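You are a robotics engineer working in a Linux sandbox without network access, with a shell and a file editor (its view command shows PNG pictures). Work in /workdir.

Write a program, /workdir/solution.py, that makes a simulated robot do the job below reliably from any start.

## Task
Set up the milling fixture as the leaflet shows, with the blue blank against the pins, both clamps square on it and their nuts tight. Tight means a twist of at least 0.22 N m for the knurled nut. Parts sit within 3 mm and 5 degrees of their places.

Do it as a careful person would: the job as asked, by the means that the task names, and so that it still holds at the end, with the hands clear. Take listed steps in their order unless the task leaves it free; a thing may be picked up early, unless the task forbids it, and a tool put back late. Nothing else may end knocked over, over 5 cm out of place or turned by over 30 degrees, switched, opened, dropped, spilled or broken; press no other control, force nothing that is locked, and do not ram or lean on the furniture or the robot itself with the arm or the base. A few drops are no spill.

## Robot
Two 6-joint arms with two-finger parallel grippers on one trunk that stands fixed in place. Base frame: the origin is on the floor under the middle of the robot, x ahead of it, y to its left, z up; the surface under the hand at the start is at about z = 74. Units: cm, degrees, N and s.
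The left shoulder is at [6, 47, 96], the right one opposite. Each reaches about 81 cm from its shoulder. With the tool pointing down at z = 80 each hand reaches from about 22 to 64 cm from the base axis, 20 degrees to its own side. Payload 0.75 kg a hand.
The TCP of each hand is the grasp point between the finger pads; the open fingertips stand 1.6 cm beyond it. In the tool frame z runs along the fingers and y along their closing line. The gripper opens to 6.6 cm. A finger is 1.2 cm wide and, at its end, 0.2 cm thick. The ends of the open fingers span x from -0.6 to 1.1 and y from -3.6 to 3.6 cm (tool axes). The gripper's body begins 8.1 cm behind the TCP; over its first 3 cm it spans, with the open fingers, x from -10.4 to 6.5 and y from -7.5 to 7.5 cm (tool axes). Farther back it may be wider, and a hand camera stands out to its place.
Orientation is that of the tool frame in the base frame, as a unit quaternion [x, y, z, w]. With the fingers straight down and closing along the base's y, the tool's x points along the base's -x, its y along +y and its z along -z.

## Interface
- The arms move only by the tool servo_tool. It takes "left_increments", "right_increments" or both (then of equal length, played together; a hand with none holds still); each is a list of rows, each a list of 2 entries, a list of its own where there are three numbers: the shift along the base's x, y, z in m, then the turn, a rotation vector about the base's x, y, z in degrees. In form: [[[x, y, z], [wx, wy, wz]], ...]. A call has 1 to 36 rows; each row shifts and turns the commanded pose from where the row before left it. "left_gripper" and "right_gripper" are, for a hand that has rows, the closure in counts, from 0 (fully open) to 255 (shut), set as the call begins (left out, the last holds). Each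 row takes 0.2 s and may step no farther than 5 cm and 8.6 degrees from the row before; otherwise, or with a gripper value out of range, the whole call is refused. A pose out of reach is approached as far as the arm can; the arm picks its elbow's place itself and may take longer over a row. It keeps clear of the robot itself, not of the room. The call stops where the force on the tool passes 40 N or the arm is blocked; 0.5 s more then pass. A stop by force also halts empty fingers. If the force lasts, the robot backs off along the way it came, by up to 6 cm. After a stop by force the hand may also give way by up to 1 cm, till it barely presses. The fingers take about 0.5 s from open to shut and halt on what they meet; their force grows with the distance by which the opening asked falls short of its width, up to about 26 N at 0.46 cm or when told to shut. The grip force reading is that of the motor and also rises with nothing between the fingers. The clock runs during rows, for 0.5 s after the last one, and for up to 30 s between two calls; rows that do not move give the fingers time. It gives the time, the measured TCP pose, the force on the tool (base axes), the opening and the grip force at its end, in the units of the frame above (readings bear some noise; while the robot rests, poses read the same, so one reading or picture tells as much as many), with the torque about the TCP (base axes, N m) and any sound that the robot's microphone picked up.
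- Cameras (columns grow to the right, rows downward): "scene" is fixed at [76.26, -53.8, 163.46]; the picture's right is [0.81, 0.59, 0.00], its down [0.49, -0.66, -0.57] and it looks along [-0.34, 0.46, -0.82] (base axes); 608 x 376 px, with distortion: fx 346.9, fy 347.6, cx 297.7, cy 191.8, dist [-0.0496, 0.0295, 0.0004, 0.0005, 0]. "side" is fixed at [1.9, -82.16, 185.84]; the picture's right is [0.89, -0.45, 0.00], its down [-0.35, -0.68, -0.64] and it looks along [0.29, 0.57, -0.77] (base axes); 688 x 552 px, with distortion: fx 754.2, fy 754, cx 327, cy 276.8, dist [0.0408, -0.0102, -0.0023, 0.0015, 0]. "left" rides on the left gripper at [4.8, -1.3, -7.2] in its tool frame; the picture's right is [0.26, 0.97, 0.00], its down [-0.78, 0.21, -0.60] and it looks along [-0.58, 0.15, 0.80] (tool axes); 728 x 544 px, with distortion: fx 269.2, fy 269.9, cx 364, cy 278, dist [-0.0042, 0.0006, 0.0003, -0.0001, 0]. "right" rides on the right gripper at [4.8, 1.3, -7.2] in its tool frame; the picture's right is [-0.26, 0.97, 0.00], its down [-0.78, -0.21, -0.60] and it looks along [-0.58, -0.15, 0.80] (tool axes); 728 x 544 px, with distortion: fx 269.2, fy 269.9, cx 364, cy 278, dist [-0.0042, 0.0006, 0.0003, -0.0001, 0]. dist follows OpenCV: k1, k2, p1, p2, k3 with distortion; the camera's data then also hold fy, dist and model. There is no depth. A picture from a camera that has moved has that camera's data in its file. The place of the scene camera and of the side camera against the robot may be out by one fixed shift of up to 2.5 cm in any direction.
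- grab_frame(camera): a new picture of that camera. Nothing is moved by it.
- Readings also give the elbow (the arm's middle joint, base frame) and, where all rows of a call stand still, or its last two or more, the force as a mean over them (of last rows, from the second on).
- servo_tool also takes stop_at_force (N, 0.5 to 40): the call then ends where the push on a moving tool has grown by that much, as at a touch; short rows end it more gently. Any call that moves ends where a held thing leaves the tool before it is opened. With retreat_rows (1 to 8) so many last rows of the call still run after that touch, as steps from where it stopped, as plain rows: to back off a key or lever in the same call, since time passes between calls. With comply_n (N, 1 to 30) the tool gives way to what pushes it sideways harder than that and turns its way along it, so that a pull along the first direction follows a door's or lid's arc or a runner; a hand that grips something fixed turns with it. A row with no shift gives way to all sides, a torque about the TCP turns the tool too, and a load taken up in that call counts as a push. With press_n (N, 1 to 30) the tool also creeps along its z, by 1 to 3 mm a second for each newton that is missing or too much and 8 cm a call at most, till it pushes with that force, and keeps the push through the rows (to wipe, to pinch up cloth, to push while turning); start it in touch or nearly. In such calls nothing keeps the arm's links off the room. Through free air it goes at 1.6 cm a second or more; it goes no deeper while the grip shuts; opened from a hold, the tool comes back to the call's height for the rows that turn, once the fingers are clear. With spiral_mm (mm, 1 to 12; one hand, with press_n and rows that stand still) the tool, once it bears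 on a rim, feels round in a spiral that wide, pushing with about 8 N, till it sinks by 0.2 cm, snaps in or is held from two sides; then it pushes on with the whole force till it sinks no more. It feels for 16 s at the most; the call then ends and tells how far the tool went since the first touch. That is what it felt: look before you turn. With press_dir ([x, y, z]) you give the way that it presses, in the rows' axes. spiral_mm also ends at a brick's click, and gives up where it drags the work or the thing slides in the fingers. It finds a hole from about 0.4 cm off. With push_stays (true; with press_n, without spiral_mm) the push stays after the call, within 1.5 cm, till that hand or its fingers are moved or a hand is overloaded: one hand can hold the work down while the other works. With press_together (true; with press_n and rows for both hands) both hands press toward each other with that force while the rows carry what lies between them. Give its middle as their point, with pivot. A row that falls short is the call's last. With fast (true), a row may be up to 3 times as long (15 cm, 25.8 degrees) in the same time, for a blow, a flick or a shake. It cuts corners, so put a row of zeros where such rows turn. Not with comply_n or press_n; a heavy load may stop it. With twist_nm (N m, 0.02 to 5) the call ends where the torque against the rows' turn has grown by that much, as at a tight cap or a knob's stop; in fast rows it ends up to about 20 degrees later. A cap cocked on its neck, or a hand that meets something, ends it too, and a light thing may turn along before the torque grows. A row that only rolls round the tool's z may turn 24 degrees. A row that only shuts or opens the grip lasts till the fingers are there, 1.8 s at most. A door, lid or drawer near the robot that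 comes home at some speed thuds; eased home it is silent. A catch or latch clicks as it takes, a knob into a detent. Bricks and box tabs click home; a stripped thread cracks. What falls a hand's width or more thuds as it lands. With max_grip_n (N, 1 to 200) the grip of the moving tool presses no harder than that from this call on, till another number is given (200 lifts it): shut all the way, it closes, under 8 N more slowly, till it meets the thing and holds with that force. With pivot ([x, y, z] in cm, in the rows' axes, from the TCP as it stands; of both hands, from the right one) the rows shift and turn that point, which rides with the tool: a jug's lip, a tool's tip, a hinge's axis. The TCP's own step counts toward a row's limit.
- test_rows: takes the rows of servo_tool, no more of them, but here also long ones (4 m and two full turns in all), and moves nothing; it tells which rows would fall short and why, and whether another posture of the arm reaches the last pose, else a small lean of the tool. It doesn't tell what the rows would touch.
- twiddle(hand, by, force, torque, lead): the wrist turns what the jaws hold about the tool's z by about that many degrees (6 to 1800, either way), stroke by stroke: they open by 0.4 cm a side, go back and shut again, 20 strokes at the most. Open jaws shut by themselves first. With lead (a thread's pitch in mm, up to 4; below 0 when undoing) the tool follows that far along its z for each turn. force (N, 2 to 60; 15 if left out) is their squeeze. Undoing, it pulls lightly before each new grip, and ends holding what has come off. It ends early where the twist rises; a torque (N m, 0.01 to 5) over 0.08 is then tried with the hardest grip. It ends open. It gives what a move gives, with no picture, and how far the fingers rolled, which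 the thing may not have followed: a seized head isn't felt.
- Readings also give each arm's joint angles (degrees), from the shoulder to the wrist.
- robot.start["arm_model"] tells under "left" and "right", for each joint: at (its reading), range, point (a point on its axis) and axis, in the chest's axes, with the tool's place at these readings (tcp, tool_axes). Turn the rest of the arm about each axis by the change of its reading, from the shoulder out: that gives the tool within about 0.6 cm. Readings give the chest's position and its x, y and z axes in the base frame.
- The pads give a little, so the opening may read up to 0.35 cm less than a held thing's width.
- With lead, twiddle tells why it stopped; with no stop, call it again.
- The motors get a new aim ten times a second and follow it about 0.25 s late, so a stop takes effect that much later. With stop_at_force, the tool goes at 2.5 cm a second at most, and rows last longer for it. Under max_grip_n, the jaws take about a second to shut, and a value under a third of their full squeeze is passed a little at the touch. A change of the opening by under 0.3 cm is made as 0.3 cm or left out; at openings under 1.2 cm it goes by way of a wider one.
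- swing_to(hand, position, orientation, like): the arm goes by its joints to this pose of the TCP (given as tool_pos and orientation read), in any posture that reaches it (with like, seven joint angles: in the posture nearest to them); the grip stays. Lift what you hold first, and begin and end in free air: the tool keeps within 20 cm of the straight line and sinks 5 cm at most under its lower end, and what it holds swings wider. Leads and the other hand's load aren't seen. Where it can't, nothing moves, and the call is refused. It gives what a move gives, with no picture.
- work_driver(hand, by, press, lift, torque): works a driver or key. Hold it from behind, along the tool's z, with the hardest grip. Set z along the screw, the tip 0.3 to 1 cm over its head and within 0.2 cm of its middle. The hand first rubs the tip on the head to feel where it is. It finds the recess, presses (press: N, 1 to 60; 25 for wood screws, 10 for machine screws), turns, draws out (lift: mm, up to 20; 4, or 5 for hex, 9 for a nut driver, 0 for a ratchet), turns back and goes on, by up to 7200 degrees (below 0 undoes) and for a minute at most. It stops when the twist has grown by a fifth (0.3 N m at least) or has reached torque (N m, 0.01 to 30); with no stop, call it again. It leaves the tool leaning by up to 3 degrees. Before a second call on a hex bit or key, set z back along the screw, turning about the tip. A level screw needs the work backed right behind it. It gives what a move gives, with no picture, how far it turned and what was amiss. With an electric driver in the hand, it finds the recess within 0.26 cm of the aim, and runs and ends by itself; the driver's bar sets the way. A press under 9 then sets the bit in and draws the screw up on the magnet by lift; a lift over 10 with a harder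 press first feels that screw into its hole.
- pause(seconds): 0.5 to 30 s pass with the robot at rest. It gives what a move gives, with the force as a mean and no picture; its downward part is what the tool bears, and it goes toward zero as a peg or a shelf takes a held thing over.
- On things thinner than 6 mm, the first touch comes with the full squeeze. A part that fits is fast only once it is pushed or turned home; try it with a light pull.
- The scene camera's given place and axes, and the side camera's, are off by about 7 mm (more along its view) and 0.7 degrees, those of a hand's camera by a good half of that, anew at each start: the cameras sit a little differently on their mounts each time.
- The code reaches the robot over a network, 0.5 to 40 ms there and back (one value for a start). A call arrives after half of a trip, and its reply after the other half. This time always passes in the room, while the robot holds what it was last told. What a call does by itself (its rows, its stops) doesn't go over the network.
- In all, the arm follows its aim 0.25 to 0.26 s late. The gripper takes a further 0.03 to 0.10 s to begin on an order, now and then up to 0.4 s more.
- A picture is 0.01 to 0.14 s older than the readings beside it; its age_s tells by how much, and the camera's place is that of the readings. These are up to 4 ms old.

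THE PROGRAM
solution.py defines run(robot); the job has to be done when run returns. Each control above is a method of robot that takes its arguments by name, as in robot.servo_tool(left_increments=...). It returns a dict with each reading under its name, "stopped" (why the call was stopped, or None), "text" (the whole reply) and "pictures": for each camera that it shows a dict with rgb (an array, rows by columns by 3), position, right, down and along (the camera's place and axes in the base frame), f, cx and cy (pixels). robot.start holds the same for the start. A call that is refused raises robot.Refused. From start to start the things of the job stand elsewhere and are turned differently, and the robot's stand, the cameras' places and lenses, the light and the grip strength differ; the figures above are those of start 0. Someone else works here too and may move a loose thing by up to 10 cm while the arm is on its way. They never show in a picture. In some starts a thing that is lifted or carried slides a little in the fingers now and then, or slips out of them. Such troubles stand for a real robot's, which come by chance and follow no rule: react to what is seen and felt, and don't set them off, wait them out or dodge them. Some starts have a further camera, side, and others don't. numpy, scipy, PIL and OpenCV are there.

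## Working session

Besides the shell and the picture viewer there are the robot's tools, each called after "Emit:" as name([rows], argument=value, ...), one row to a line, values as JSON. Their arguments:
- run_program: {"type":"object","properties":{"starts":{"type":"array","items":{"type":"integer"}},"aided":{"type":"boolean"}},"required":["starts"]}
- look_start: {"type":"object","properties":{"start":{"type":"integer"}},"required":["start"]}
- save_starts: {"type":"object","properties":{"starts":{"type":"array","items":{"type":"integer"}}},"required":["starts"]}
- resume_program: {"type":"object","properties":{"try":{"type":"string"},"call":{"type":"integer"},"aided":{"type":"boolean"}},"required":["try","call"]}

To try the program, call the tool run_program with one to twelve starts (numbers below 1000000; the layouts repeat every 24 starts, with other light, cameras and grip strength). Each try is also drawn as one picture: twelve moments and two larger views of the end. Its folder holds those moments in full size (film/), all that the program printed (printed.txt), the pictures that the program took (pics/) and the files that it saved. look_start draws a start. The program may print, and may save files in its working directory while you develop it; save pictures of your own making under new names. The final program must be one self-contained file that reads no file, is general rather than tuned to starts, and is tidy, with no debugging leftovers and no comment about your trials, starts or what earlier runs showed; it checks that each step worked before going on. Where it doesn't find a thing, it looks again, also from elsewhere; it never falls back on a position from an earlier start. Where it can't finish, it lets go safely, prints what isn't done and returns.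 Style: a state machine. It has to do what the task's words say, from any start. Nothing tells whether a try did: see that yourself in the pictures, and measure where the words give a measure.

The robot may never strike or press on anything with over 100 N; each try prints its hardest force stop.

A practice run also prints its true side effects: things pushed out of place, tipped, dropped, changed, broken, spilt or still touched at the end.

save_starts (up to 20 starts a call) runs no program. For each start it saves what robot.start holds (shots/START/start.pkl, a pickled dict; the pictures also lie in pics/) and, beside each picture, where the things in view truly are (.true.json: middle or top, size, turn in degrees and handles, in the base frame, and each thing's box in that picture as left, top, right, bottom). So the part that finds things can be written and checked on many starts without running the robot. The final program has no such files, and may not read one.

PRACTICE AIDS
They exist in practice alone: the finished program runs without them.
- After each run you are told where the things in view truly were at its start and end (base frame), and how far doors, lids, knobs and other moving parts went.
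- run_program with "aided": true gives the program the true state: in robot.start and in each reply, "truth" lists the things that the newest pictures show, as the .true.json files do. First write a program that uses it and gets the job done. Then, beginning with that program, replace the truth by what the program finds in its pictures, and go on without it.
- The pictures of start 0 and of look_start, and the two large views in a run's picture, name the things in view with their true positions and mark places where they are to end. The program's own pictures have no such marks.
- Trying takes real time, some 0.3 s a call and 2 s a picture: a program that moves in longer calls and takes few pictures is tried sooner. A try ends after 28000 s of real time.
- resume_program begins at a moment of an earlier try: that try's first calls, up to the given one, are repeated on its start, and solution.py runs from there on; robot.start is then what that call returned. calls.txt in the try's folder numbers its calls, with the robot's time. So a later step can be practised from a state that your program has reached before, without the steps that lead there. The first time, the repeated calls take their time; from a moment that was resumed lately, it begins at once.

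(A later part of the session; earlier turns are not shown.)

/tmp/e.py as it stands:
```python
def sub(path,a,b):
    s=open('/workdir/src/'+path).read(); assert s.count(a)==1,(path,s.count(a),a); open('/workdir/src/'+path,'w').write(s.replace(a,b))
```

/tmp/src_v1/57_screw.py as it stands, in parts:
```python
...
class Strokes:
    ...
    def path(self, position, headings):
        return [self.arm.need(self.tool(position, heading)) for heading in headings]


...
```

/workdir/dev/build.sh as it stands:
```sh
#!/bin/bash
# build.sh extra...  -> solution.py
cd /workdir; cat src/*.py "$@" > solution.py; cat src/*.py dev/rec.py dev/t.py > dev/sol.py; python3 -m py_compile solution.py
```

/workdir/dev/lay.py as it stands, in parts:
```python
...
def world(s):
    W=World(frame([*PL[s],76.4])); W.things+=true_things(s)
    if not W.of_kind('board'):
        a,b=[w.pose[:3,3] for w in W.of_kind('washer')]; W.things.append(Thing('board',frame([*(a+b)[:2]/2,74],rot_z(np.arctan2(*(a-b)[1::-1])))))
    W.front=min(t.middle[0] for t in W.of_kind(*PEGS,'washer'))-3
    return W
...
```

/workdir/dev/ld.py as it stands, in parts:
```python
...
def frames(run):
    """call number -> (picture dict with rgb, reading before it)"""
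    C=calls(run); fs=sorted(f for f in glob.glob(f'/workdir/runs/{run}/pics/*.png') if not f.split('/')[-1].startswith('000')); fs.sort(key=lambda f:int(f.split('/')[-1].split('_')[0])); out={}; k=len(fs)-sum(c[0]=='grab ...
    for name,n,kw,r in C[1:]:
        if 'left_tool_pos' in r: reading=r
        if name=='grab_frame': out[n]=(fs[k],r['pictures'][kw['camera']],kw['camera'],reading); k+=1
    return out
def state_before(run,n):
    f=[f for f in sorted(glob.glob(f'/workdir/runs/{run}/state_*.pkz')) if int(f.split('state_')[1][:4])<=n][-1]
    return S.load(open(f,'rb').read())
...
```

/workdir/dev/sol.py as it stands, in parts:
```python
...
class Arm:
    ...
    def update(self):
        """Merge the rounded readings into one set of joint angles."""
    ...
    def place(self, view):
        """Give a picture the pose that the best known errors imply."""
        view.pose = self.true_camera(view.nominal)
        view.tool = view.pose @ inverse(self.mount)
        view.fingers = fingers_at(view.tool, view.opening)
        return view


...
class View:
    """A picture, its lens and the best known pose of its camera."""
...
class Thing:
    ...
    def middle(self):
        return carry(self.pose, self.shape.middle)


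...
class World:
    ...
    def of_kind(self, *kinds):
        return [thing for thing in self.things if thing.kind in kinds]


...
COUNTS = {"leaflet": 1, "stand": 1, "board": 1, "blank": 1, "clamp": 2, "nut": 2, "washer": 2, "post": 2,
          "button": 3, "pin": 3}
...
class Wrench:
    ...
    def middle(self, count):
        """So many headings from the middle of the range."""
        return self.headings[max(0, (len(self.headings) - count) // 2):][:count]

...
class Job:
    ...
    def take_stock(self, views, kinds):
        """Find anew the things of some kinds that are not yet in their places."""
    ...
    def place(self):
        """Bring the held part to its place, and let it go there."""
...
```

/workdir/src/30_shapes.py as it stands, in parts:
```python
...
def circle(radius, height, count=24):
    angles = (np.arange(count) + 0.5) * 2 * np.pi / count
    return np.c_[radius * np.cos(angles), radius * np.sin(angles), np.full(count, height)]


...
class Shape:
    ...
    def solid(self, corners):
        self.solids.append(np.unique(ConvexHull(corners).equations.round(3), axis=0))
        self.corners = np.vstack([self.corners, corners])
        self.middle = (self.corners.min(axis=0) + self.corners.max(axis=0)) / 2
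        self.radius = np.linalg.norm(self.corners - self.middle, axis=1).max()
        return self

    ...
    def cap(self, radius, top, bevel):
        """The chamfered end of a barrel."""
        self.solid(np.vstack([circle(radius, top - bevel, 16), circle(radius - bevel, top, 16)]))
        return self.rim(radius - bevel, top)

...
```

```bash
cd /workdir; python3 - <<'E'
exec(open('/tmp/e.py').read())
sub('30_shapes.py','''        self.solid(np.vstack([circle(radius, top - bevel, 16), circle(radius - bevel, top, 16)]))
''','''        self.solid(np.vstack([circle(radius, top - 0.5, 16), circle(radius, top - bevel, 16), circle(radius - bevel, top, 16)]))
''')
E
bash dev/build.sh dev/rec.py dev/t.py; ls runs/031_start52 | grep -v -e dbg -e state; grep -h "survey" runs/031_start5[23]/log.txt | cut -c1-600; cat dev/t.py | head -60; cat dev/rec.py
```

```text
calls.pkl
calls.txt
film
film.png
log.txt
pics
printed.txt
solution.py
[64 85] survey -> CHOOSE [50.5   0.78 76.27] [('leaflet', 83.1, 7.9, 87.2), ('stand', 49.2, 27.8, 74.9), ('board', 37.9, -28.5, 74.7), ('blank', 64.7, -18.2, 74.5), ('clamp', 45.5, -16.2, 74.5), ('clamp', 55.1, -25.2, 74.5), ('washer', 39.4, -25.9, 75.8), ('washer', 36.4, -31.2, 75.8), ('pin', 57.6, 18.1, 75.7), ('pin', 42.3, 16.7, 75.8), ('pin', 38.7, 29.3, 74.7)]
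[66 88] survey -> CHOOSE [44.85 10.76 76.31] [('leaflet', 79.3, 19.7, 87.2), ('stand', 43.5, 37.7, 75.0), ('board', 34.0, -17.8, 74.7), ('blank', 61.2, -14.0, 74.4), ('clamp', 44.8, -6.8, 74.5), ('clamp', 44.2, -16.2, 74.5), ('washer', 34.7, -14.9, 75.8), ('washer', 33.3, -20.7, 75.9), ('pin', 55.7, 30.1, 75.8), ('pin', 29.8, 23.6, 75.8), ('pin', 43.6, 37.7, 76.6)]

# ---- development only: helpers for experiments
SHOTS=[]; CLASSES=('Arm','Link','View','Survey','Thing','World','Job','Hold','Place','Carry','Drag','Step','Hand','State','Wrench')
def draw(view,items,centre,half=70,scale=2.9,text=''):
    c=view.project(centre); M=np.array([[scale,0,(half-c[0])*scale],[0,scale,(half-c[1])*scale]]); n=int(2*half*scale)
    im=cv2.warpAffine(view.rgb,M,(n,n),flags=cv2.INTER_CUBIC); im=np.uint8(255*(im/255)**.75)
    for k,(shape,pose) in enumerate(items):
        for p in (Trace(view,shape,pose).pixels@M[:,:2].T+M[:,2])[::2]: cv2.circle(im,(int(p[0]*16),int(p[1]*16)),16,[(0,255,0),(255,0,255)][k%2],-1,cv2.LINE_AA,4)
    text=f'{REC.n} {text}'; cv2.putText(im,text,(4,16),0,.5,(0,0,0),3); cv2.putText(im,text,(4,16),0,.5,(255,255,0),1)
    cv2.imwrite(f'dbg_{REC.n:04d}_{len(SHOTS):03d}.jpg',im[...,::-1]); SHOTS.append(1)
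class Pick(pickle.Pickler):
    def persistent_id(s,o):
        if isinstance(o,Rec): return 'robot'
        for k,v in [*SHAPES.items(),*FINGERS.items()]:
            if o is v: return ('shape',k)
class Unpick(pickle.Unpickler):
    def persistent_load(s,i): return REC if i=='robot' else {**SHAPES,**FINGERS}[i[1]]
    def find_class(s,m,n): return globals()[n] if n in CLASSES else super().find_class(m,n)
def save(obj,name=''):
    import io
    main=sys.modules.setdefault(Arm.__module__,type(sys)('m'))
    for n in CLASSES:
        if n in globals(): setattr(main,n,globals()[n])
    f=io.BytesIO(); Pick(f).dump(obj); open(f'state_{REC.n:04d}{name}.pkz','wb').write(zlib.compress(f.getvalue()))
def load(data):
    import io
    obj=Unpick(io.BytesIO(zlib.decompress(data))).load()
    for a in (obj[0] if isinstance(obj,tuple) else obj.link).arms.values(): 
        a.__dict__.setdefault('trim',np.zeros(3)); a.__dict__.setdefault('failed',[])
        if a.__dict__.pop('sense',None) is not None: a.lag=np.array([[0, 0.3, 0, 0], [-1.28, 0.18, 0.58, -0.9], [-0.6, 0.3, 0.15, -1.0],[-0.9, 0.15, 0, -2], [-0.6, 0.1, 0, -2], [0, 0.3, 0, 0]])*DEG
    return obj
def resume(robot,path,n):
    global REC
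    REC=Rec(robot,n); obj=load(open('/workdir/runs/'+path,'rb').read()); link=obj[0] if isinstance(obj,tuple) else obj.link
    if 'left_tool_pos' in robot.start: link.reading=robot.start; [a.update() for a in link.arms.values()]
    return obj
def truth_things(world,s):
    import glob,json
    th={}
    for f in glob.glob(f'/workdir/shots/{s}/pics/*.true.json'):
        for t in json.load(open(f))['things']: th[(t['name'],tuple(t['centre']))]=t
    for t in th.values():
        k={'rest button':'button','locating pin':'pin','heel post':'post','blued blank':'blank','strap clamp':'clamp','thick washer':'washer','knurled nut':'nut','pin stand':'stand','washer board':'board'}[t['name']]
        R=rot_z((t['yaw']+(90 if k in('blank','clamp') else 0))*DEG)
        P=frame([*t['centre'][:2],t['foot_top_z'][0]-74+world.bench],R)@frame([-SHAPES[k].middle[0],0,0])
        world.things.append(Thing(k,P))
def mm(v): return (np.array(v)*10).round(1)
def resume_any(robot,cands):
    """cands: (run, call, ...) ; picks the one whose recorded time matches"""
    best=None
    for c in cands:
        f=open(f'/workdir/runs/{c[0]}/calls.pkl','rb'); t=None
        try:
            while True:
                name,n,kw,r=pickle.load(f)
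                if n<=c[1] and 'time' in r: t=r
        except EOFError: pass
        d=abs(t['time']-robot.start.get('time',t['time']))+sum(np.abs(np.array(t[k])-robot.start[k]).sum() for k in ('left_tool_pos','right_tool_pos') if k in robot.start)
        if 'pictures' in robot.start and robot.start['pictures']:
            p=list(robot.start['pictures'].values())[0]; q=list(r_at(c).get('pictures',{}).values())

# ---- development only
import builtins, pickle, time, sys, zlib, base64, traceback
class Rec:
    """records every call"""
    def __init__(s,robot,first=0): s.r=robot; s.start=robot.start; s.Refused=robot.Refused; s.n=first; s.f=open('calls.pkl','wb'); pickle.dump(('start',first,{},{k:v for k,v in robot.start.items()}),s.f); s.t=0
    def __getattr__(s,name):
        def f(**kw):
            r=getattr(s.r,name)(**kw); s.n+=1; s.t=r.get('time',s.t)
            d=dict(r); d['pictures']={c:{k:v for k,v in p.items() if k!='rgb'} for c,p in r.get('pictures',{}).items()}
            pickle.dump((name,s.n,kw,d),s.f); s.f.flush(); return r
        return f
LOG=None; REC=None
def log(*a):
    global LOG
    if LOG is None: LOG=open('log.txt','w')
    np.set_printoptions(precision=2,suppress=True,linewidth=200)
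    builtins.print(f'[{REC.n if REC else 0} {REC.t if REC else 0:.0f}]',*[round(x,2) if isinstance(x,float) else x for x in a],file=LOG,flush=True)
```

```bash
cd /workdir; cat > dev/t48.py <<'E'
# regression test of the survey's detection
import sys; sys.path.insert(0,'/workdir/dev')
from ld import *
import warnings; warnings.simplefilter('error')
for run in sys.argv[1:]:
    n0=int(sorted(glob.glob(f'/workdir/runs/{run}/state_*.pkz'))[0].split('state_')[1][:4]); job=state_before(run,n0); F=frames(run); views=[]
    for n in F:
        if n<=n0:
            f,p,side,reading=F[n]; arm=job.link.arms[side]; job.link.reading=reading; arm.update(); arm.trim=np.zeros(3)
            v=View(dict(p,rgb=cv2.imread(f)[...,::-1].copy())); v.arm,v.opening=arm,arm.width; views.append(arm.place(v))
    old=[(t.kind,t.middle) for t in job.world.things[3:]]; job.world.things=job.world.things[:3]; job.take_stock(views,COUNTS); W=job.world
    print(run,'missing',{k:c-len(W.of_kind(k)) for k,c in COUNTS.items() if len(W.of_kind(k))<c},'new',[(t.kind,*t.middle.round(1).tolist()) for t in W.things[3:] if not any(k==t.kind and np.linalg.norm(m-t.middle)<.5 for k,m in old)],flush=True)
E
(python3 dev/t48.py 031_start5{2,3,4,5} 030_start4{4,5,6,7} > /tmp/a.txt 2>&1 &  python3 dev/t48.py 031_start5{6,7,8,9} 030_start{48,49,50,51} > /tmp/b.txt 2>&1; wait); cat /tmp/a.txt /tmp/b.txt
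```

```text
Exception ignored in: <_io.FileIO name='/workdir/runs/031_start52/state_0064.pkz' mode='rb' closefd=True>
Traceback (most recent call last):
  File "/workdir/dev/ld.py", line 58, in state_before
    return S.load(open(f,'rb').read())
ResourceWarning: unclosed file <_io.BufferedReader name='/workdir/runs/031_start52/state_0064.pkz'>
Exception ignored in: <_io.FileIO name='/workdir/runs/031_start52/calls.pkl' mode='rb' closefd=True>
Traceback (most recent call last):
  File "/workdir/dev/ld.py", line 51, in frames
    C=calls(run); fs=sorted(f for f in glob.glob(f'/workdir/runs/{run}/pics/*.png') if not f.split('/')[-1].startswith('000')); fs.sort(key=lambda f:int(f.split('/')[-1].split('_')[0])); out={}; k=len(fs)-sum(c[0]=='grab_frame' for c in C); reading=C[0][3]
ResourceWarning: unclosed file <_io.BufferedReader name='/workdir/runs/031_start52/calls.pkl'>
031_start52 missing {} new [('nut', 46.9, -35.3, 74.7), ('nut', 57.4, -36.5, 74.7), ('post', 34.0, 30.4, 75.8), ('post', 39.0, -0.0, 75.9), ('button', 42.6, 40.7, 75.2), ('button', 38.7, 37.4, 75.2), ('button', 64.9, 28.6, 75.2)]
Exception ignored in: <_io.FileIO name='/workdir/runs/031_start53/state_0066.pkz' mode='rb' closefd=True>
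Traceback (most recent call last):
  File "/workdir/dev/ld.py", line 58, in state_before
    return S.load(open(f,'rb').read())
ResourceWarning: unclosed file <_io.BufferedReader name='/workdir/runs/031_start53/state_0066.pkz'>
Exception ignored in: <_io.FileIO name='/workdir/runs/031_start53/calls.pkl' mode='rb' closefd=True>
Traceback (most recent call last):
  File "/workdir/dev/ld.py", line 51, in frames
    C=calls(run); fs=sorted(f for f in glob.glob(f'/workdir/runs/{run}/pics/*.png') if not f.split('/')[-1].startswith('000')); fs.sort(key=lambda f:int(f.split('/')[-1].split('_')[0])); out={}; k=len(fs)-sum(c[0]=='grab_frame' for c in C); reading=C[0][3]
ResourceWarning: unclosed file <_io.BufferedReader name='/workdir/runs/031_start53/calls.pkl'>
031_start53 missing {} new [('nut', 47.9, -31.1, 74.7), ('nut', 45.7, -22.5, 74.6), ('post', 54.0, 23.9, 75.9), ('post', 32.1, 37.1, 75.9), ('button', 59.7, 19.7, 75.3), ('button', 54.9, 33.9, 75.3), ('button', 63.4, 19.2, 75.3)]
Exception ignored in: <_io.FileIO name='/workdir/runs/031_start54/state_0066.pkz' mode='rb' closefd=True>
Traceback (most recent call last):
  File "/workdir/dev/ld.py", line 58, in state_before
    return S.load(open(f,'rb').read())
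ResourceWarning: unclosed file <_io.BufferedReader name='/workdir/runs/031_start54/state_0066.pkz'>
Exception ignored in: <_io.FileIO name='/workdir/runs/031_start54/calls.pkl' mode='rb' closefd=True>
Traceback (most recent call last):
  File "/workdir/dev/ld.py", line 51, in frames
    C=calls(run); fs=sorted(f for f in glob.glob(f'/workdir/runs/{run}/pics/*.png') if not f.split('/')[-1].startswith('000')); fs.sort(key=lambda f:int(f.split('/')[-1].split('_')[0])); out={}; k=len(fs)-sum(c[0]=='grab_frame' for c in C); reading=C[0][3]
ResourceWarning: unclosed file <_io.BufferedReader name='/workdir/runs/031_start54/calls.pkl'>
031_start54 missing {} new [('nut', 63.4, -48.5, 74.8), ('nut', 37.0, -50.3, 74.7), ('post', 53.2, 7.2, 75.8), ('post', 58.2, -2.9, 75.9), ('button', 33.3, 16.5, 75.2)]
Exception ignored in: <_io.FileIO name='/workdir/runs/031_start55/state_0064.pkz' mode='rb' closefd=True>
Traceback (most recent call last):
  File "/workdir/dev/ld.py", line 58, in state_before
    return S.load(open(f,'rb').read())
ResourceWarning: unclosed file <_io.BufferedReader name='/workdir/runs/031_start55/state_0064.pkz'>
Exception ignored in: <_io.FileIO name='/workdir/runs/031_start55/calls.pkl' mode='rb' closefd=True>
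Traceback (most recent call last):
  File "/workdir/dev/ld.py", line 51, in frames
    C=calls(run); fs=sorted(f for f in glob.glob(f'/workdir/runs/{run}/pics/*.png') if not f.split('/')[-1].startswith('000')); fs.sort(key=lambda f:int(f.split('/')[-1].split('_')[0])); out={}; k=len(fs)-sum(c[0]=='grab_frame' for c in C); reading=C[0][3]
ResourceWarning: unclosed file <_io.BufferedReader name='/workdir/runs/031_start55/calls.pkl'>
031_start55 missing {} new [('nut', 50.2, -42.0, 74.8), ('nut', 57.5, -26.6, 74.8), ('post', 35.2, 33.3, 75.9), ('post', 64.6, 15.2, 76.0), ('button', 34.9, 26.0, 75.3), ('button', 34.2, 1.3, 75.3), ('button', 37.3, 38.1, 75.3)]
Exception ignored in: <_io.FileIO name='/workdir/runs/030_start44/state_0064.pkz' mode='rb' closefd=True>
Traceback (most recent call last):
  File "/workdir/dev/ld.py", line 58, in state_before
    return S.load(open(f,'rb').read())
ResourceWarning: unclosed file <_io.BufferedReader name='/workdir/runs/030_start44/state_0064.pkz'>
Exception ignored in: <_io.FileIO name='/workdir/runs/030_start44/calls.pkl' mode='rb' closefd=True>
Traceback (most recent call last):
  File "/workdir/dev/ld.py", line 51, in frames
    C=calls(run); fs=sorted(f for f in glob.glob(f'/workdir/runs/{run}/pics/*.png') if not f.split('/')[-1].startswith('000')); fs.sort(key=lambda f:int(f.split('/')[-1].split('_')[0])); out={}; k=len(fs)-sum(c[0]=='grab_frame' for c in C); reading=C[0][3]
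ResourceWarning: unclosed file <_io.BufferedReader name='/workdir/runs/030_start44/calls.pkl'>
030_start44 missing {} new []
Exception ignored in: <_io.FileIO name='/workdir/runs/030_start45/state_0066.pkz' mode='rb' closefd=True>
Traceback (most recent call last):
  File "/workdir/dev/ld.py", line 58, in state_before
    return S.load(open(f,'rb').read())
ResourceWarning: unclosed file <_io.BufferedReader name='/workdir/runs/030_start45/state_0066.pkz'>
Exception ignored in: <_io.FileIO name='/workdir/runs/030_start45/calls.pkl' mode='rb' closefd=True>
Traceback (most recent call last):
  File "/workdir/dev/ld.py", line 51, in frames
    C=calls(run); fs=sorted(f for f in glob.glob(f'/workdir/runs/{run}/pics/*.png') if not f.split('/')[-1].startswith('000')); fs.sort(key=lambda f:int(f.split('/')[-1].split('_')[0])); out={}; k=len(fs)-sum(c[0]=='grab_frame' for c in C); reading=C[0][3]
ResourceWarning: unclosed file <_io.BufferedReader name='/workdir/runs/030_start45/calls.pkl'>
030_start45 missing {} new []
Exception ignored in: <_io.FileIO name='/workdir/runs/030_start46/state_0064.pkz' mode='rb' closefd=True>
Traceback (most recent call last):
  File "/workdir/dev/ld.py", line 58, in state_before
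    return S.load(open(f,'rb').read())
ResourceWarning: unclosed file <_io.BufferedReader name='/workdir/runs/030_start46/state_0064.pkz'>
Exception ignored in: <_io.FileIO name='/workdir/runs/030_start46/calls.pkl' mode='rb' closefd=True>
Traceback (most recent call last):
  File "/workdir/dev/ld.py", line 51, in frames
    C=calls(run); fs=sorted(f for f in glob.glob(f'/workdir/runs/{run}/pics/*.png') if not f.split('/')[-1].startswith('000')); fs.sort(key=lambda f:int(f.split('/')[-1].split('_')[0])); out={}; k=len(fs)-sum(c[0]=='grab_frame' for c in C); reading=C[0][3]
ResourceWarning: unclosed file <_io.BufferedReader name='/workdir/runs/030_start46/calls.pkl'>
030_start46 missing {} new []
Exception ignored in: <_io.FileIO name='/workdir/runs/030_start47/state_0062.pkz' mode='rb' closefd=True>
Traceback (most recent call last):
  File "/workdir/dev/ld.py", line 58, in state_before
    return S.load(open(f,'rb').read())
ResourceWarning: unclosed file <_io.BufferedReader name='/workdir/runs/030_start47/state_0062.pkz'>
Exception ignored in: <_io.FileIO name='/workdir/runs/030_start47/calls.pkl' mode='rb' closefd=True>
Traceback (most recent call last):
  File "/workdir/dev/ld.py", line 51, in frames
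    C=calls(run); fs=sorted(f for f in glob.glob(f'/workdir/runs/{run}/pics/*.png') if not f.split('/')[-1].startswith('000')); fs.sort(key=lambda f:int(f.split('/')[-1].split('_')[0])); out={}; k=len(fs)-sum(c[0]=='grab_frame' for c in C); reading=C[0][3]
ResourceWarning: unclosed file <_io.BufferedReader name='/workdir/runs/030_start47/calls.pkl'>
030_start47 missing {} new []
Exception ignored in: <_io.FileIO name='/workdir/runs/031_start56/state_0066.pkz' mode='rb' closefd=True>
Traceback (most recent call last):
  File "/workdir/dev/ld.py", line 58, in state_before
    return S.load(open(f,'rb').read())
ResourceWarning: unclosed file <_io.BufferedReader name='/workdir/runs/031_start56/state_0066.pkz'>
Exception ignored in: <_io.FileIO name='/workdir/runs/031_start56/calls.pkl' mode='rb' closefd=True>
Traceback (most recent call last):
  File "/workdir/dev/ld.py", line 51, in frames
    C=calls(run); fs=sorted(f for f in glob.glob(f'/workdir/runs/{run}/pics/*.png') if not f.split('/')[-1].startswith('000')); fs.sort(key=lambda f:int(f.split('/')[-1].split('_')[0])); out={}; k=len(fs)-sum(c[0]=='grab_frame' for c in C); reading=C[0][3]
ResourceWarning: unclosed file <_io.BufferedReader name='/workdir/runs/031_start56/calls.pkl'>
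031_start56 missing {} new [('nut', 30.8, -19.9, 74.9), ('nut', 47.1, -27.1, 74.8), ('post', 32.3, 22.9, 76.0), ('post', 27.2, 47.5, 75.9), ('button', 31.8, 45.0, 75.3), ('button', 26.7, 15.4, 75.3), ('button', 35.4, 12.9, 75.4)]
Exception ignored in: <_io.FileIO name='/workdir/runs/031_start57/state_0066.pkz' mode='rb' closefd=True>
Traceback (most recent call last):
  File "/workdir/dev/ld.py", line 58, in state_before
    return S.load(open(f,'rb').read())
ResourceWarning: unclosed file <_io.BufferedReader name='/workdir/runs/031_start57/state_0066.pkz'>
Exception ignored in: <_io.FileIO name='/workdir/runs/031_start57/calls.pkl' mode='rb' closefd=True>
Traceback (most recent call last):
  File "/workdir/dev/ld.py", line 51, in frames
    C=calls(run); fs=sorted(f for f in glob.glob(f'/workdir/runs/{run}/pics/*.png') if not f.split('/')[-1].startswith('000')); fs.sort(key=lambda f:int(f.split('/')[-1].split('_')[0])); out={}; k=len(fs)-sum(c[0]=='grab_frame' for c in C); reading=C[0][3]
ResourceWarning: unclosed file <_io.BufferedReader name='/workdir/runs/031_start57/calls.pkl'>
031_start57 missing {} new [('nut', 41.3, -48.8, 74.9), ('nut', 35.8, -53.0, 74.7), ('post', 29.5, 9.1, 76.0), ('post', 30.5, -2.4, 76.0), ('button', 34.4, 22.6, 75.3), ('button', 32.6, 7.0, 75.4), ('button', 58.4, 6.5, 75.3)]
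Exception ignored in: <_io.FileIO name='/workdir/runs/031_start58/state_0064.pkz' mode='rb' closefd=True>
Traceback (most recent call last):
  File "/workdir/dev/ld.py", line 58, in state_before
    return S.load(open(f,'rb').read())
ResourceWarning: unclosed file <_io.BufferedReader name='/workdir/runs/031_start58/state_0064.pkz'>
Exception ignored in: <_io.FileIO name='/workdir/runs/031_start58/calls.pkl' mode='rb' closefd=True>
Traceback (most recent call last):
  File "/workdir/dev/ld.py", line 51, in frames
    C=calls(run); fs=sorted(f for f in glob.glob(f'/workdir/runs/{run}/pics/*.png') if not f.split('/')[-1].startswith('000')); fs.sort(key=lambda f:int(f.split('/')[-1].split('_')[0])); out={}; k=len(fs)-sum(c[0]=='grab_frame' for c in C); reading=C[0][3]
ResourceWarning: unclosed file <_io.BufferedReader name='/workdir/runs/031_start58/calls.pkl'>
031_start58 missing {} new [('nut', 52.9, -37.8, 74.6), ('nut', 70.2, -36.2, 74.6), ('post', 67.8, 10.6, 75.8), ('post', 61.2, 44.2, 75.8), ('button', 37.6, 24.6, 75.1), ('button', 66.7, 19.2, 75.1), ('button', 43.6, 17.6, 75.2)]
Exception ignored in: <_io.FileIO name='/workdir/runs/031_start59/state_0064.pkz' mode='rb' closefd=True>
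Traceback (most recent call last):
  File "/workdir/dev/ld.py", line 58, in state_before
    return S.load(open(f,'rb').read())
ResourceWarning: unclosed file <_io.BufferedReader name='/workdir/runs/031_start59/state_0064.pkz'>
Exception ignored in: <_io.FileIO name='/workdir/runs/031_start59/calls.pkl' mode='rb' closefd=True>
Traceback (most recent call last):
  File "/workdir/dev/ld.py", line 51, in frames
    C=calls(run); fs=sorted(f for f in glob.glob(f'/workdir/runs/{run}/pics/*.png') if not f.split('/')[-1].startswith('000')); fs.sort(key=lambda f:int(f.split('/')[-1].split('_')[0])); out={}; k=len(fs)-sum(c[0]=='grab_frame' for c in C); reading=C[0][3]
ResourceWarning: unclosed file <_io.BufferedReader name='/workdir/runs/031_start59/calls.pkl'>
031_start59 missing {} new [('nut', 48.4, -35.1, 74.9), ('nut', 38.0, -30.8, 74.9), ('post', 37.5, 22.8, 75.9), ('post', 62.5, 29.6, 75.9), ('button', 32.4, 34.1, 75.3), ('button', 37.3, 8.8, 75.4), ('button', 36.8, 43.4, 75.3)]
Exception ignored in: <_io.FileIO name='/workdir/runs/030_start48/state_0066.pkz' mode='rb' closefd=True>
Traceback (most recent call last):
  File "/workdir/dev/ld.py", line 58, in state_before
    return S.load(open(f,'rb').read())
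ResourceWarning: unclosed file <_io.BufferedReader name='/workdir/runs/030_start48/state_0066.pkz'>
Exception ignored in: <_io.FileIO name='/workdir/runs/030_start48/calls.pkl' mode='rb' closefd=True>
Traceback (most recent call last):
  File "/workdir/dev/ld.py", line 51, in frames
    C=calls(run); fs=sorted(f for f in glob.glob(f'/workdir/runs/{run}/pics/*.png') if not f.split('/')[-1].startswith('000')); fs.sort(key=lambda f:int(f.split('/')[-1].split('_')[0])); out={}; k=len(fs)-sum(c[0]=='grab_frame' for c in C); reading=C[0][3]
ResourceWarning: unclosed file <_io.BufferedReader name='/workdir/runs/030_start48/calls.pkl'>
030_start48 missing {} new []
Exception ignored in: <_io.FileIO name='/workdir/runs/030_start49/state_0064.pkz' mode='rb' closefd=True>
Traceback (most recent call last):
  File "/workdir/dev/ld.py", line 58, in state_before
    return S.load(open(f,'rb').read())
ResourceWarning: unclosed file <_io.BufferedReader name='/workdir/runs/030_start49/state_0064.pkz'>
Exception ignored in: <_io.FileIO name='/workdir/runs/030_start49/calls.pkl' mode='rb' closefd=True>
Traceback (most recent call last):
  File "/workdir/dev/ld.py", line 51, in frames
    C=calls(run); fs=sorted(f for f in glob.glob(f'/workdir/runs/{run}/pics/*.png') if not f.split('/')[-1].startswith('000')); fs.sort(key=lambda f:int(f.split('/')[-1].split('_')[0])); out={}; k=len(fs)-sum(c[0]=='grab_frame' for c in C); reading=C[0][3]
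ResourceWarning: unclosed file <_io.BufferedReader name='/workdir/runs/030_start49/calls.pkl'>
030_start49 missing {} new []
Exception ignored in: <_io.FileIO name='/workdir/runs/030_start50/state_0066.pkz' mode='rb' closefd=True>
Traceback (most recent call last):
  File "/workdir/dev/ld.py", line 58, in state_before
    return S.load(open(f,'rb').read())
ResourceWarning: unclosed file <_io.BufferedReader name='/workdir/runs/030_start50/state_0066.pkz'>
Exception ignored in: <_io.FileIO name='/workdir/runs/030_start50/calls.pkl' mode='rb' closefd=True>
Traceback (most recent call last):
  File "/workdir/dev/ld.py", line 51, in frames
    C=calls(run); fs=sorted(f for f in glob.glob(f'/workdir/runs/{run}/pics/*.png') if not f.split('/')[-1].startswith('000')); fs.sort(key=lambda f:int(f.split('/')[-1].split('_')[0])); out={}; k=len(fs)-sum(c[0]=='grab_frame' for c in C); reading=C[0][3]
ResourceWarning: unclosed file <_io.BufferedReader name='/workdir/runs/030_start50/calls.pkl'>
030_start50 missing {} new []
Exception ignored in: <_io.FileIO name='/workdir/runs/030_start51/state_0066.pkz' mode='rb' closefd=True>
Traceback (most recent call last):
  File "/workdir/dev/ld.py", line 58, in state_before
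    return S.load(open(f,'rb').read())
ResourceWarning: unclosed file <_io.BufferedReader name='/workdir/runs/030_start51/state_0066.pkz'>
Exception ignored in: <_io.FileIO name='/workdir/runs/030_start51/calls.pkl' mode='rb' closefd=True>
Traceback (most recent call last):
  File "/workdir/dev/ld.py", line 51, in frames
    C=calls(run); fs=sorted(f for f in glob.glob(f'/workdir/runs/{run}/pics/*.png') if not f.split('/')[-1].startswith('000')); fs.sort(key=lambda f:int(f.split('/')[-1].split('_')[0])); out={}; k=len(fs)-sum(c[0]=='grab_frame' for c in C); reading=C[0][3]
ResourceWarning: unclosed file <_io.BufferedReader name='/workdir/runs/030_start51/calls.pkl'>
030_start51 missing {} new []
```

```bash
cd /workdir; sed -i "s/warnings.simplefilter('error')/warnings.simplefilter('error',RuntimeWarning)/" dev/t48.py; bash dev/build.sh dev/rec.py dev/t.py dev/hook.py; df -h /workdir | tail -1
```

```text
/dev/vda        252G  6.9G   75G   9% /
```

Emit:
run_program(starts=[60,61,62,63])

```text
start 60: the program ran to its end; ended at 1074 s after 628 calls; force stops 0; side effects: none; picture: runs/032_start60/film.png
truly, at the start (base frame, cm): rest button middle [65.2, 24.7, 75.3], turned 128.0 degrees; rest button middle [64.7, 28.6, 75.3], turned -72.0 degrees; rest button middle [33.1, 49.6, 75.3], turned 116.0 degrees; locating pin middle [45.0, 46.1, 75.8], turned 52.0 degrees; locating pin middle [57.1, 39.2, 75.8], turned 141.0 degrees; locating pin middle [43.9, 31.2, 76.6], turned -92.0 degrees; heel post middle [62.4, 5.4, 75.9], turned 120.0 degrees; heel post middle [30.4, 23.7, 75.9], turned -152.0 degrees; blued blank middle [62.3, -18.5, 74.6], turned -71.0 degrees; strap clamp middle [43.6, -6.5, 74.6], turned 75.0 degrees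; thick washer middle [35.7, -16.5, 75.9], turned -92.0 degrees; strap clamp middle [50.4, -18.4, 74.6], turned -117.0 degrees; thick washer middle [35.5, -22.5, 75.9], turned -92.0 degrees; knurled nut middle [34.7, -29.5, 74.8], turned 158.0 degrees; knurled nut middle [41.2, -29.7, 74.8], turned -139.0 degrees; washer board middle [35.6, -19.5, 75.0], turned -92.0 degrees
truly, at the end (base frame, cm): rest button middle [44.0, 14.0, 76.3], turned 134.0 degrees; rest button middle [42.0, 10.0, 76.3], turned -103.0 degrees; rest button middle [44.0, 6.0, 76.3], turned 15.0 degrees; locating pin middle [40.0, 4.0, 76.8], turned -15.0 degrees; locating pin middle [40.0, 16.0, 76.8], turned 165.0 degrees; locating pin middle [42.0, 18.0, 76.8], turned -135.0 degrees; heel post middle [50.0, 14.0, 76.9], turned 60.0 degrees; heel post middle [50.0, 6.0, 76.9], turned -167.0 degrees; blued blank middle [42.7, 9.8, 78.2], turned -90.0 degrees; strap clamp middle [47.2, 14.0, 79.4], turned -89.0 degrees; thick washer middle [45.9, 14.0, 80.2], turned -17.0 degrees; strap clamp middle [47.1, 5.9, 79.4], turned -90.0 degrees; thick washer middle [46.0, 6.0, 80.2], turned 150.0 degrees; knurled nut middle [46.0, 6.0, 81.2], turned -160.0 degrees; knurled nut middle [46.0, 14.0, 81.2], turned 128.0 degrees; pin stand middle [44.1, 35.7, 75.1], turned -92.0 degrees

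start 61: the program ran to its end; ended at 1113 s after 663 calls; force stops 0; side effects: none; picture: runs/032_start61/film.png
truly, at the start (base frame, cm): rest button middle [53.7, 24.4, 75.3], turned 143.0 degrees; rest button middle [54.4, 43.0, 75.3], turned 53.0 degrees; rest button middle [59.8, 36.4, 75.3], turned 162.0 degrees; locating pin middle [28.9, 43.0, 75.8], turned 142.0 degrees; locating pin middle [44.7, 27.5, 75.8], turned -120.0 degrees; locating pin middle [33.9, 24.3, 75.8], turned -54.0 degrees; heel post middle [30.7, 31.3, 75.9], turned 81.0 degrees; heel post middle [29.4, 20.9, 75.9], turned 118.0 degrees; blued blank middle [55.1, -22.0, 74.6], turned 168.0 degrees; strap clamp middle [42.8, -5.3, 74.6], turned -66.0 degrees; thick washer middle [31.4, -16.6, 75.9], turned -78.0 degrees; strap clamp middle [52.5, -14.4, 74.6], turned -112.0 degrees; thick washer middle [32.6, -22.5, 75.9], turned -78.0 degrees; knurled nut middle [48.1, -34.9, 74.8], turned 51.0 degrees; knurled nut middle [54.4, -33.1, 74.8], turned -51.0 degrees; pin stand middle [44.0, 37.0, 75.1], turned -90.0 degrees
truly, at the end (base frame, cm): rest button middle [44.0, 14.0, 76.3], turned -165.0 degrees; rest button middle [44.0, 6.0, 76.3], turned -15.0 degrees; rest button middle [42.0, 10.0, 76.3], turned 132.0 degrees; locating pin middle [40.0, 4.0, 76.8], turned -165.0 degrees; locating pin middle [42.0, 18.0, 76.8], turned -133.0 degrees; locating pin middle [40.0, 16.0, 76.8], turned 75.0 degrees; heel post middle [50.0, 6.0, 76.9], turned 39.0 degrees; heel post middle [50.0, 14.0, 76.9], turned 103.0 degrees; blued blank middle [42.6, 9.7, 78.2], turned -90.0 degrees; strap clamp middle [47.1, 14.0, 79.4], turned -89.0 degrees; thick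 washer middle [46.0, 13.9, 80.2], turned -17.0 degrees; strap clamp middle [47.1, 6.0, 79.4], turned -90.0 degrees; thick washer middle [46.0, 5.9, 80.2], turned -151.0 degrees; knurled nut middle [46.0, 6.0, 81.2], turned 89.0 degrees; knurled nut middle [46.0, 14.0, 81.2], turned -123.0 degrees; pin stand middle [44.0, 37.0, 75.1], turned -90.0 degrees

start 62: the program ran to its end; ended at 1042 s after 662 calls; force stops 0; side effects: none; picture: runs/032_start62/film.png
truly, at the start (base frame, cm): rest button middle [30.1, -6.4, 75.3], turned 98.0 degrees; rest button middle [35.1, 16.7, 75.3], turned -174.0 degrees; rest button middle [69.0, 26.3, 75.3], turned 180.0 degrees; locating pin middle [67.1, 12.4, 75.8], turned 57.0 degrees; locating pin middle [58.1, 10.2, 75.8], turned 37.0 degrees; locating pin middle [36.6, 8.3, 75.8], turned -13.0 degrees; heel post middle [47.5, 32.2, 75.9], turned -3.0 degrees; heel post middle [49.0, 10.2, 75.9], turned 7.0 degrees; blued blank middle [62.9, -28.8, 74.6], turned -48.0 degrees; strap clamp middle [35.7, -18.4, 74.6], turned 33.0 degrees; thick washer middle [47.8, -26.1, 75.9], turned -93.0 degrees; strap clamp middle [62.0, -15.6, 74.6], turned -6.0 degrees; thick washer middle [47.5, -32.1, 75.9], turned -93.0 degrees; knurled nut middle [47.7, -44.6, 74.8], turned -117.0 degrees; knurled nut middle [60.5, -44.5, 74.8], turned -174.0 degrees; pin stand middle [49.0, 22.0, 75.1], turned -90.0 degrees
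truly, at the end (base frame, cm): rest button middle [49.0, -1.0, 76.3], turned 113.0 degrees; rest button middle [47.0, -5.0, 76.3], turned -112.0 degrees; rest button middle [49.0, -9.0, 76.3], turned -165.0 degrees; locating pin middle [45.0, -11.0, 76.8], turned 21.0 degrees; locating pin middle [45.0, 1.0, 76.8], turned 79.0 degrees; locating pin middle [47.0, 3.0, 76.8], turned 15.0 degrees; heel post middle [55.0, -9.0, 76.9], turned -107.0 degrees; heel post middle [55.0, -1.0, 76.9], turned -67.0 degrees; blued blank middle [47.6, -5.2, 78.2], turned 90.0 degrees; strap clamp middle [52.1, -1.0, 79.4], turned -88.0 degrees; thick washer middle [51.0, -1.1, 80.2], turned -31.0 degrees; strap clamp middle [52.2, -9.1, 79.4], turned -90.0 degrees; thick washer middle [51.0, -9.0, 80.2], turned -47.0 degrees; knurled nut middle [51.0, -1.0, 81.2], turned -80.0 degrees; knurled nut middle [51.0, -9.0, 81.2], turned 176.0 degrees; washer board middle [47.6, -29.1, 75.0], turned -93.0 degrees

start 63: the program ran to its end; ended at 972 s after 613 calls; force stops 0; side effects: none; picture: runs/032_start63/film.png
truly, at the start (base frame, cm): rest button middle [31.7, 1.4, 75.3], turned -172.0 degrees; rest button middle [54.2, 2.8, 75.3], turned -40.0 degrees; rest button middle [44.1, 13.3, 75.3], turned 22.0 degrees; locating pin middle [55.2, 29.8, 75.8], turned -98.0 degrees; locating pin middle [55.4, 14.3, 75.8], turned 55.0 degrees; locating pin middle [34.9, 21.1, 76.6], turned -107.0 degrees; heel post middle [55.5, 9.9, 75.9], turned 33.0 degrees; heel post middle [38.1, 12.1, 75.9], turned -49.0 degrees; blued blank middle [68.8, -35.9, 74.6], turned 53.0 degrees; strap clamp middle [58.1, -12.0, 74.6], turned 0.0 degrees; thick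 washer middle [41.3, -22.0, 75.9], turned -93.0 degrees; strap clamp middle [53.6, -19.6, 74.6], turned -84.0 degrees; thick washer middle [41.1, -28.0, 75.9], turned -93.0 degrees; knurled nut middle [33.7, -32.3, 74.8], turned -118.0 degrees; knurled nut middle [53.9, -36.4, 74.8], turned -83.0 degrees; washer board middle [41.2, -25.0, 75.0], turned -93.0 degrees
truly, at the end (base frame, cm): rest button middle [42.0, -5.0, 76.3], turned 174.0 degrees; rest button middle [44.0, -1.0, 76.3], turned -54.0 degrees; rest button middle [44.0, -9.0, 76.3], turned 79.0 degrees; locating pin middle [40.0, -11.0, 76.8], turned -106.0 degrees; locating pin middle [42.0, 3.0, 76.8], turned 45.0 degrees; locating pin middle [40.0, 1.0, 76.8], turned 115.0 degrees; heel post middle [50.0, -1.0, 76.9], turned 16.0 degrees; heel post middle [50.0, -9.0, 76.9], turned -18.0 degrees; blued blank middle [42.7, -5.4, 78.2], turned 89.0 degrees; strap clamp middle [47.2, -1.0, 79.4], turned -89.0 degrees; strap clamp middle [47.2, -9.0, 79.4], turned -89.0 degrees; thick washer middle [46.0, -9.1, 80.2], turned -151.0 degrees; knurled nut middle [46.0, -1.0, 81.2], turned 128.0 degrees; knurled nut middle [46.0, -9.0, 81.2], turned -103.0 degrees; pin stand middle [36.3, 25.4, 75.1], turned -107.0 degrees; washer board middle [41.2, -25.0, 75.0], turned -92.0 degrees
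```

```bash
cd /workdir; cat dev/an.py; python3 dev/an.py 032_start6{0,1,2,3} | cut -c1-200
```

```text
# an.py run... : anomalies only
import sys,re
for run in sys.argv[1:]:
    print('#####',run); head=None; last=None; rep=0
    for l in open(f'/workdir/runs/{run}/log.txt'):
        l=l.rstrip(); show=False
        if '=====' in l: head=l; show='DRAG' in l
        elif '!!!' in l or 'Traceback' in l or 'Error' in l or 'search ->' in l or 'STOP' in l or ('NOTE' in l and 'pushed home' not in l and 'pulled up' not in l) or re.search('PRINT (check: the .* is not|choose|tighten: the nut has)',l): show=True
        else:
            m=re.search(r'(held|see \w+ \w+) (-?[\d.]+) \[([^\]]*)\]',l)
            if m:
                v=[abs(float(x)) for x in m.group(3).split()]; show=float(m.group(2))<.35 or (max(v)>3.5 and 'PLACED1 nut' not in l)
        if show:
            if head and head is not l: print(re.sub(r' open \S+| cpu \d+','',head)[:150]); 
            head=None; print('  ',l[:135])
##### 032_start60
   [197 287] ===== DRAG blank [ 63.   -18.86  74.6 ] right 1.48 [ 65.13 -24.68  77.02] h21 l25 [-5.38 -2.66  0.  ]
   [210 315] search -> CHOOSE [45.73  9.76 76.43] [('blank', 59.6, -20.8, 74.5)]
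[225 338] ===== 8 blank [31.64  8.98 74.62] left cost 0.6 pick [31.64  8.6  75.82] h-90 l0 drop [43.33  9.19 79.43] h-90 l0 
   [228 348]  see PICK blank 0.62 [  2.3 -49.4  -0.4] -0.1 trim [0. 0. 0.]
[228 348] ===== 8 blank [31.87  4.03 74.59] left cost 0.6 pick [31.87  3.65 75.79] h-90 l0 drop [43.33  9.19 79.43] h-90 l0 
   [230 352]  see PICK blank 0.95 [  0.8 -36.4   0.4] -0.0 trim [0. 0. 0.]
##### 032_start61
[188 278] ===== 8 blank [ 54.81 -22.32  74.58] right cost 4.6 pick [ 55.18 -22.4   75.78] h-13 l0 drop [31.5   1.88 75.8 ] h90 l0 RELAY
   [197 295] !!! TROUBLE place stopped in row 4 (right hand): the held thing left the tool; the commanded pose is now the measured one
   [206 306] search -> CHOOSE [44.86  9.77 76.4 ] [('blank', 55.6, -23.7, 74.5)]
[206 306] ===== 8 blank [ 55.6  -23.68  74.54] right cost 4.6 pick [ 55.96 -23.77  75.74] h-14 l0 drop [31.35  1.85 75.8 ] h112 l0 RELAY
   [213 320]  held 0.95 [-0.2 -0.1  4.2] [-0.  -0.2 -0.2] trim [0. 0. 0.] w 3.75
[219 326] ===== 8 blank [31.54  1.3  74.56] left cost 0.5 pick [31.69  0.94 75.76] h-68 l0 drop [42.46  9.2  79.4 ] h-90 l0 
   [227 343] !!! TROUBLE place stopped in row 5 (left hand): the held thing left the tool; the commanded pose is now the measured one
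   [236 354] search -> CHOOSE [44.86  9.77 76.4 ] [('blank', 30.5, -1.4, 74.6)]
[276 412] ===== 9 clamp [31.51 -3.49 74.53] left cost 0.1 pick [31.86 -3.64 75.86] h-22 l10 drop [47.45 13.76 80.73] h-0 l10 
   [282 426] !!! TROUBLE pick stopped in row 4 (left hand): the held thing left the tool; the commanded pose is now the measured one
   [292 443] search -> CHOOSE [44.86  9.77 76.4 ] [('clamp', 52.3, -14.6, 74.6), ('clamp', 31.2, -3.9, 74.6)]
[508 833] ===== 14 nut [ 47.7  -35.19  74.82] right cost 0.5 pick [ 47.67 -35.3   76.26] h75 l25 drop [45.79  5.67 83.19] h60 l25 
   [511 841]  see PICK nut 0.02 [ 2.5  0.9 -1.4] 0.0 trim [0. 0. 0.]
   [517 852] search -> CHOOSE [44.86  9.77 76.4 ] [('nut', 53.3, -35.1, 74.8)]
##### 032_start62
   [250 368] ===== DRAG clamp [ 62.6  -15.26  74.56] right 1.91 [ 62.82 -12.23  76.98] h31 l32 [ 0.97 -5.92  0.  ]
   [262 391] search -> CHOOSE [50.52 -4.72 76.33] [('clamp', 36.4, -18.3, 74.5), ('clamp', 63.8, -19.6, 74.5)]
   [262 391] ===== DRAG clamp [ 63.8  -19.61  74.49] right 1.38 [ 63.93 -19.35  76.91] h26 l25 [-2.97 -5.21  0.  ]
   [274 413] search -> CHOOSE [50.52 -4.72 76.33] [('clamp', 36.4, -18.3, 74.5), ('clamp', 60.7, -24.0, 74.5)]
##### 032_start63
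[302 432] ===== 12 washer [ 40.93 -27.91  75.93] right cost 3.8 pick [ 40.84 -27.54  77.08] h105 l0 drop [46.1  -8.64 81.78] h45 l0 
   [304 440]  see PICK washer 0.86 [-0.1  1.3 -3.6] 0.0 trim [0. 0. 0.]
```

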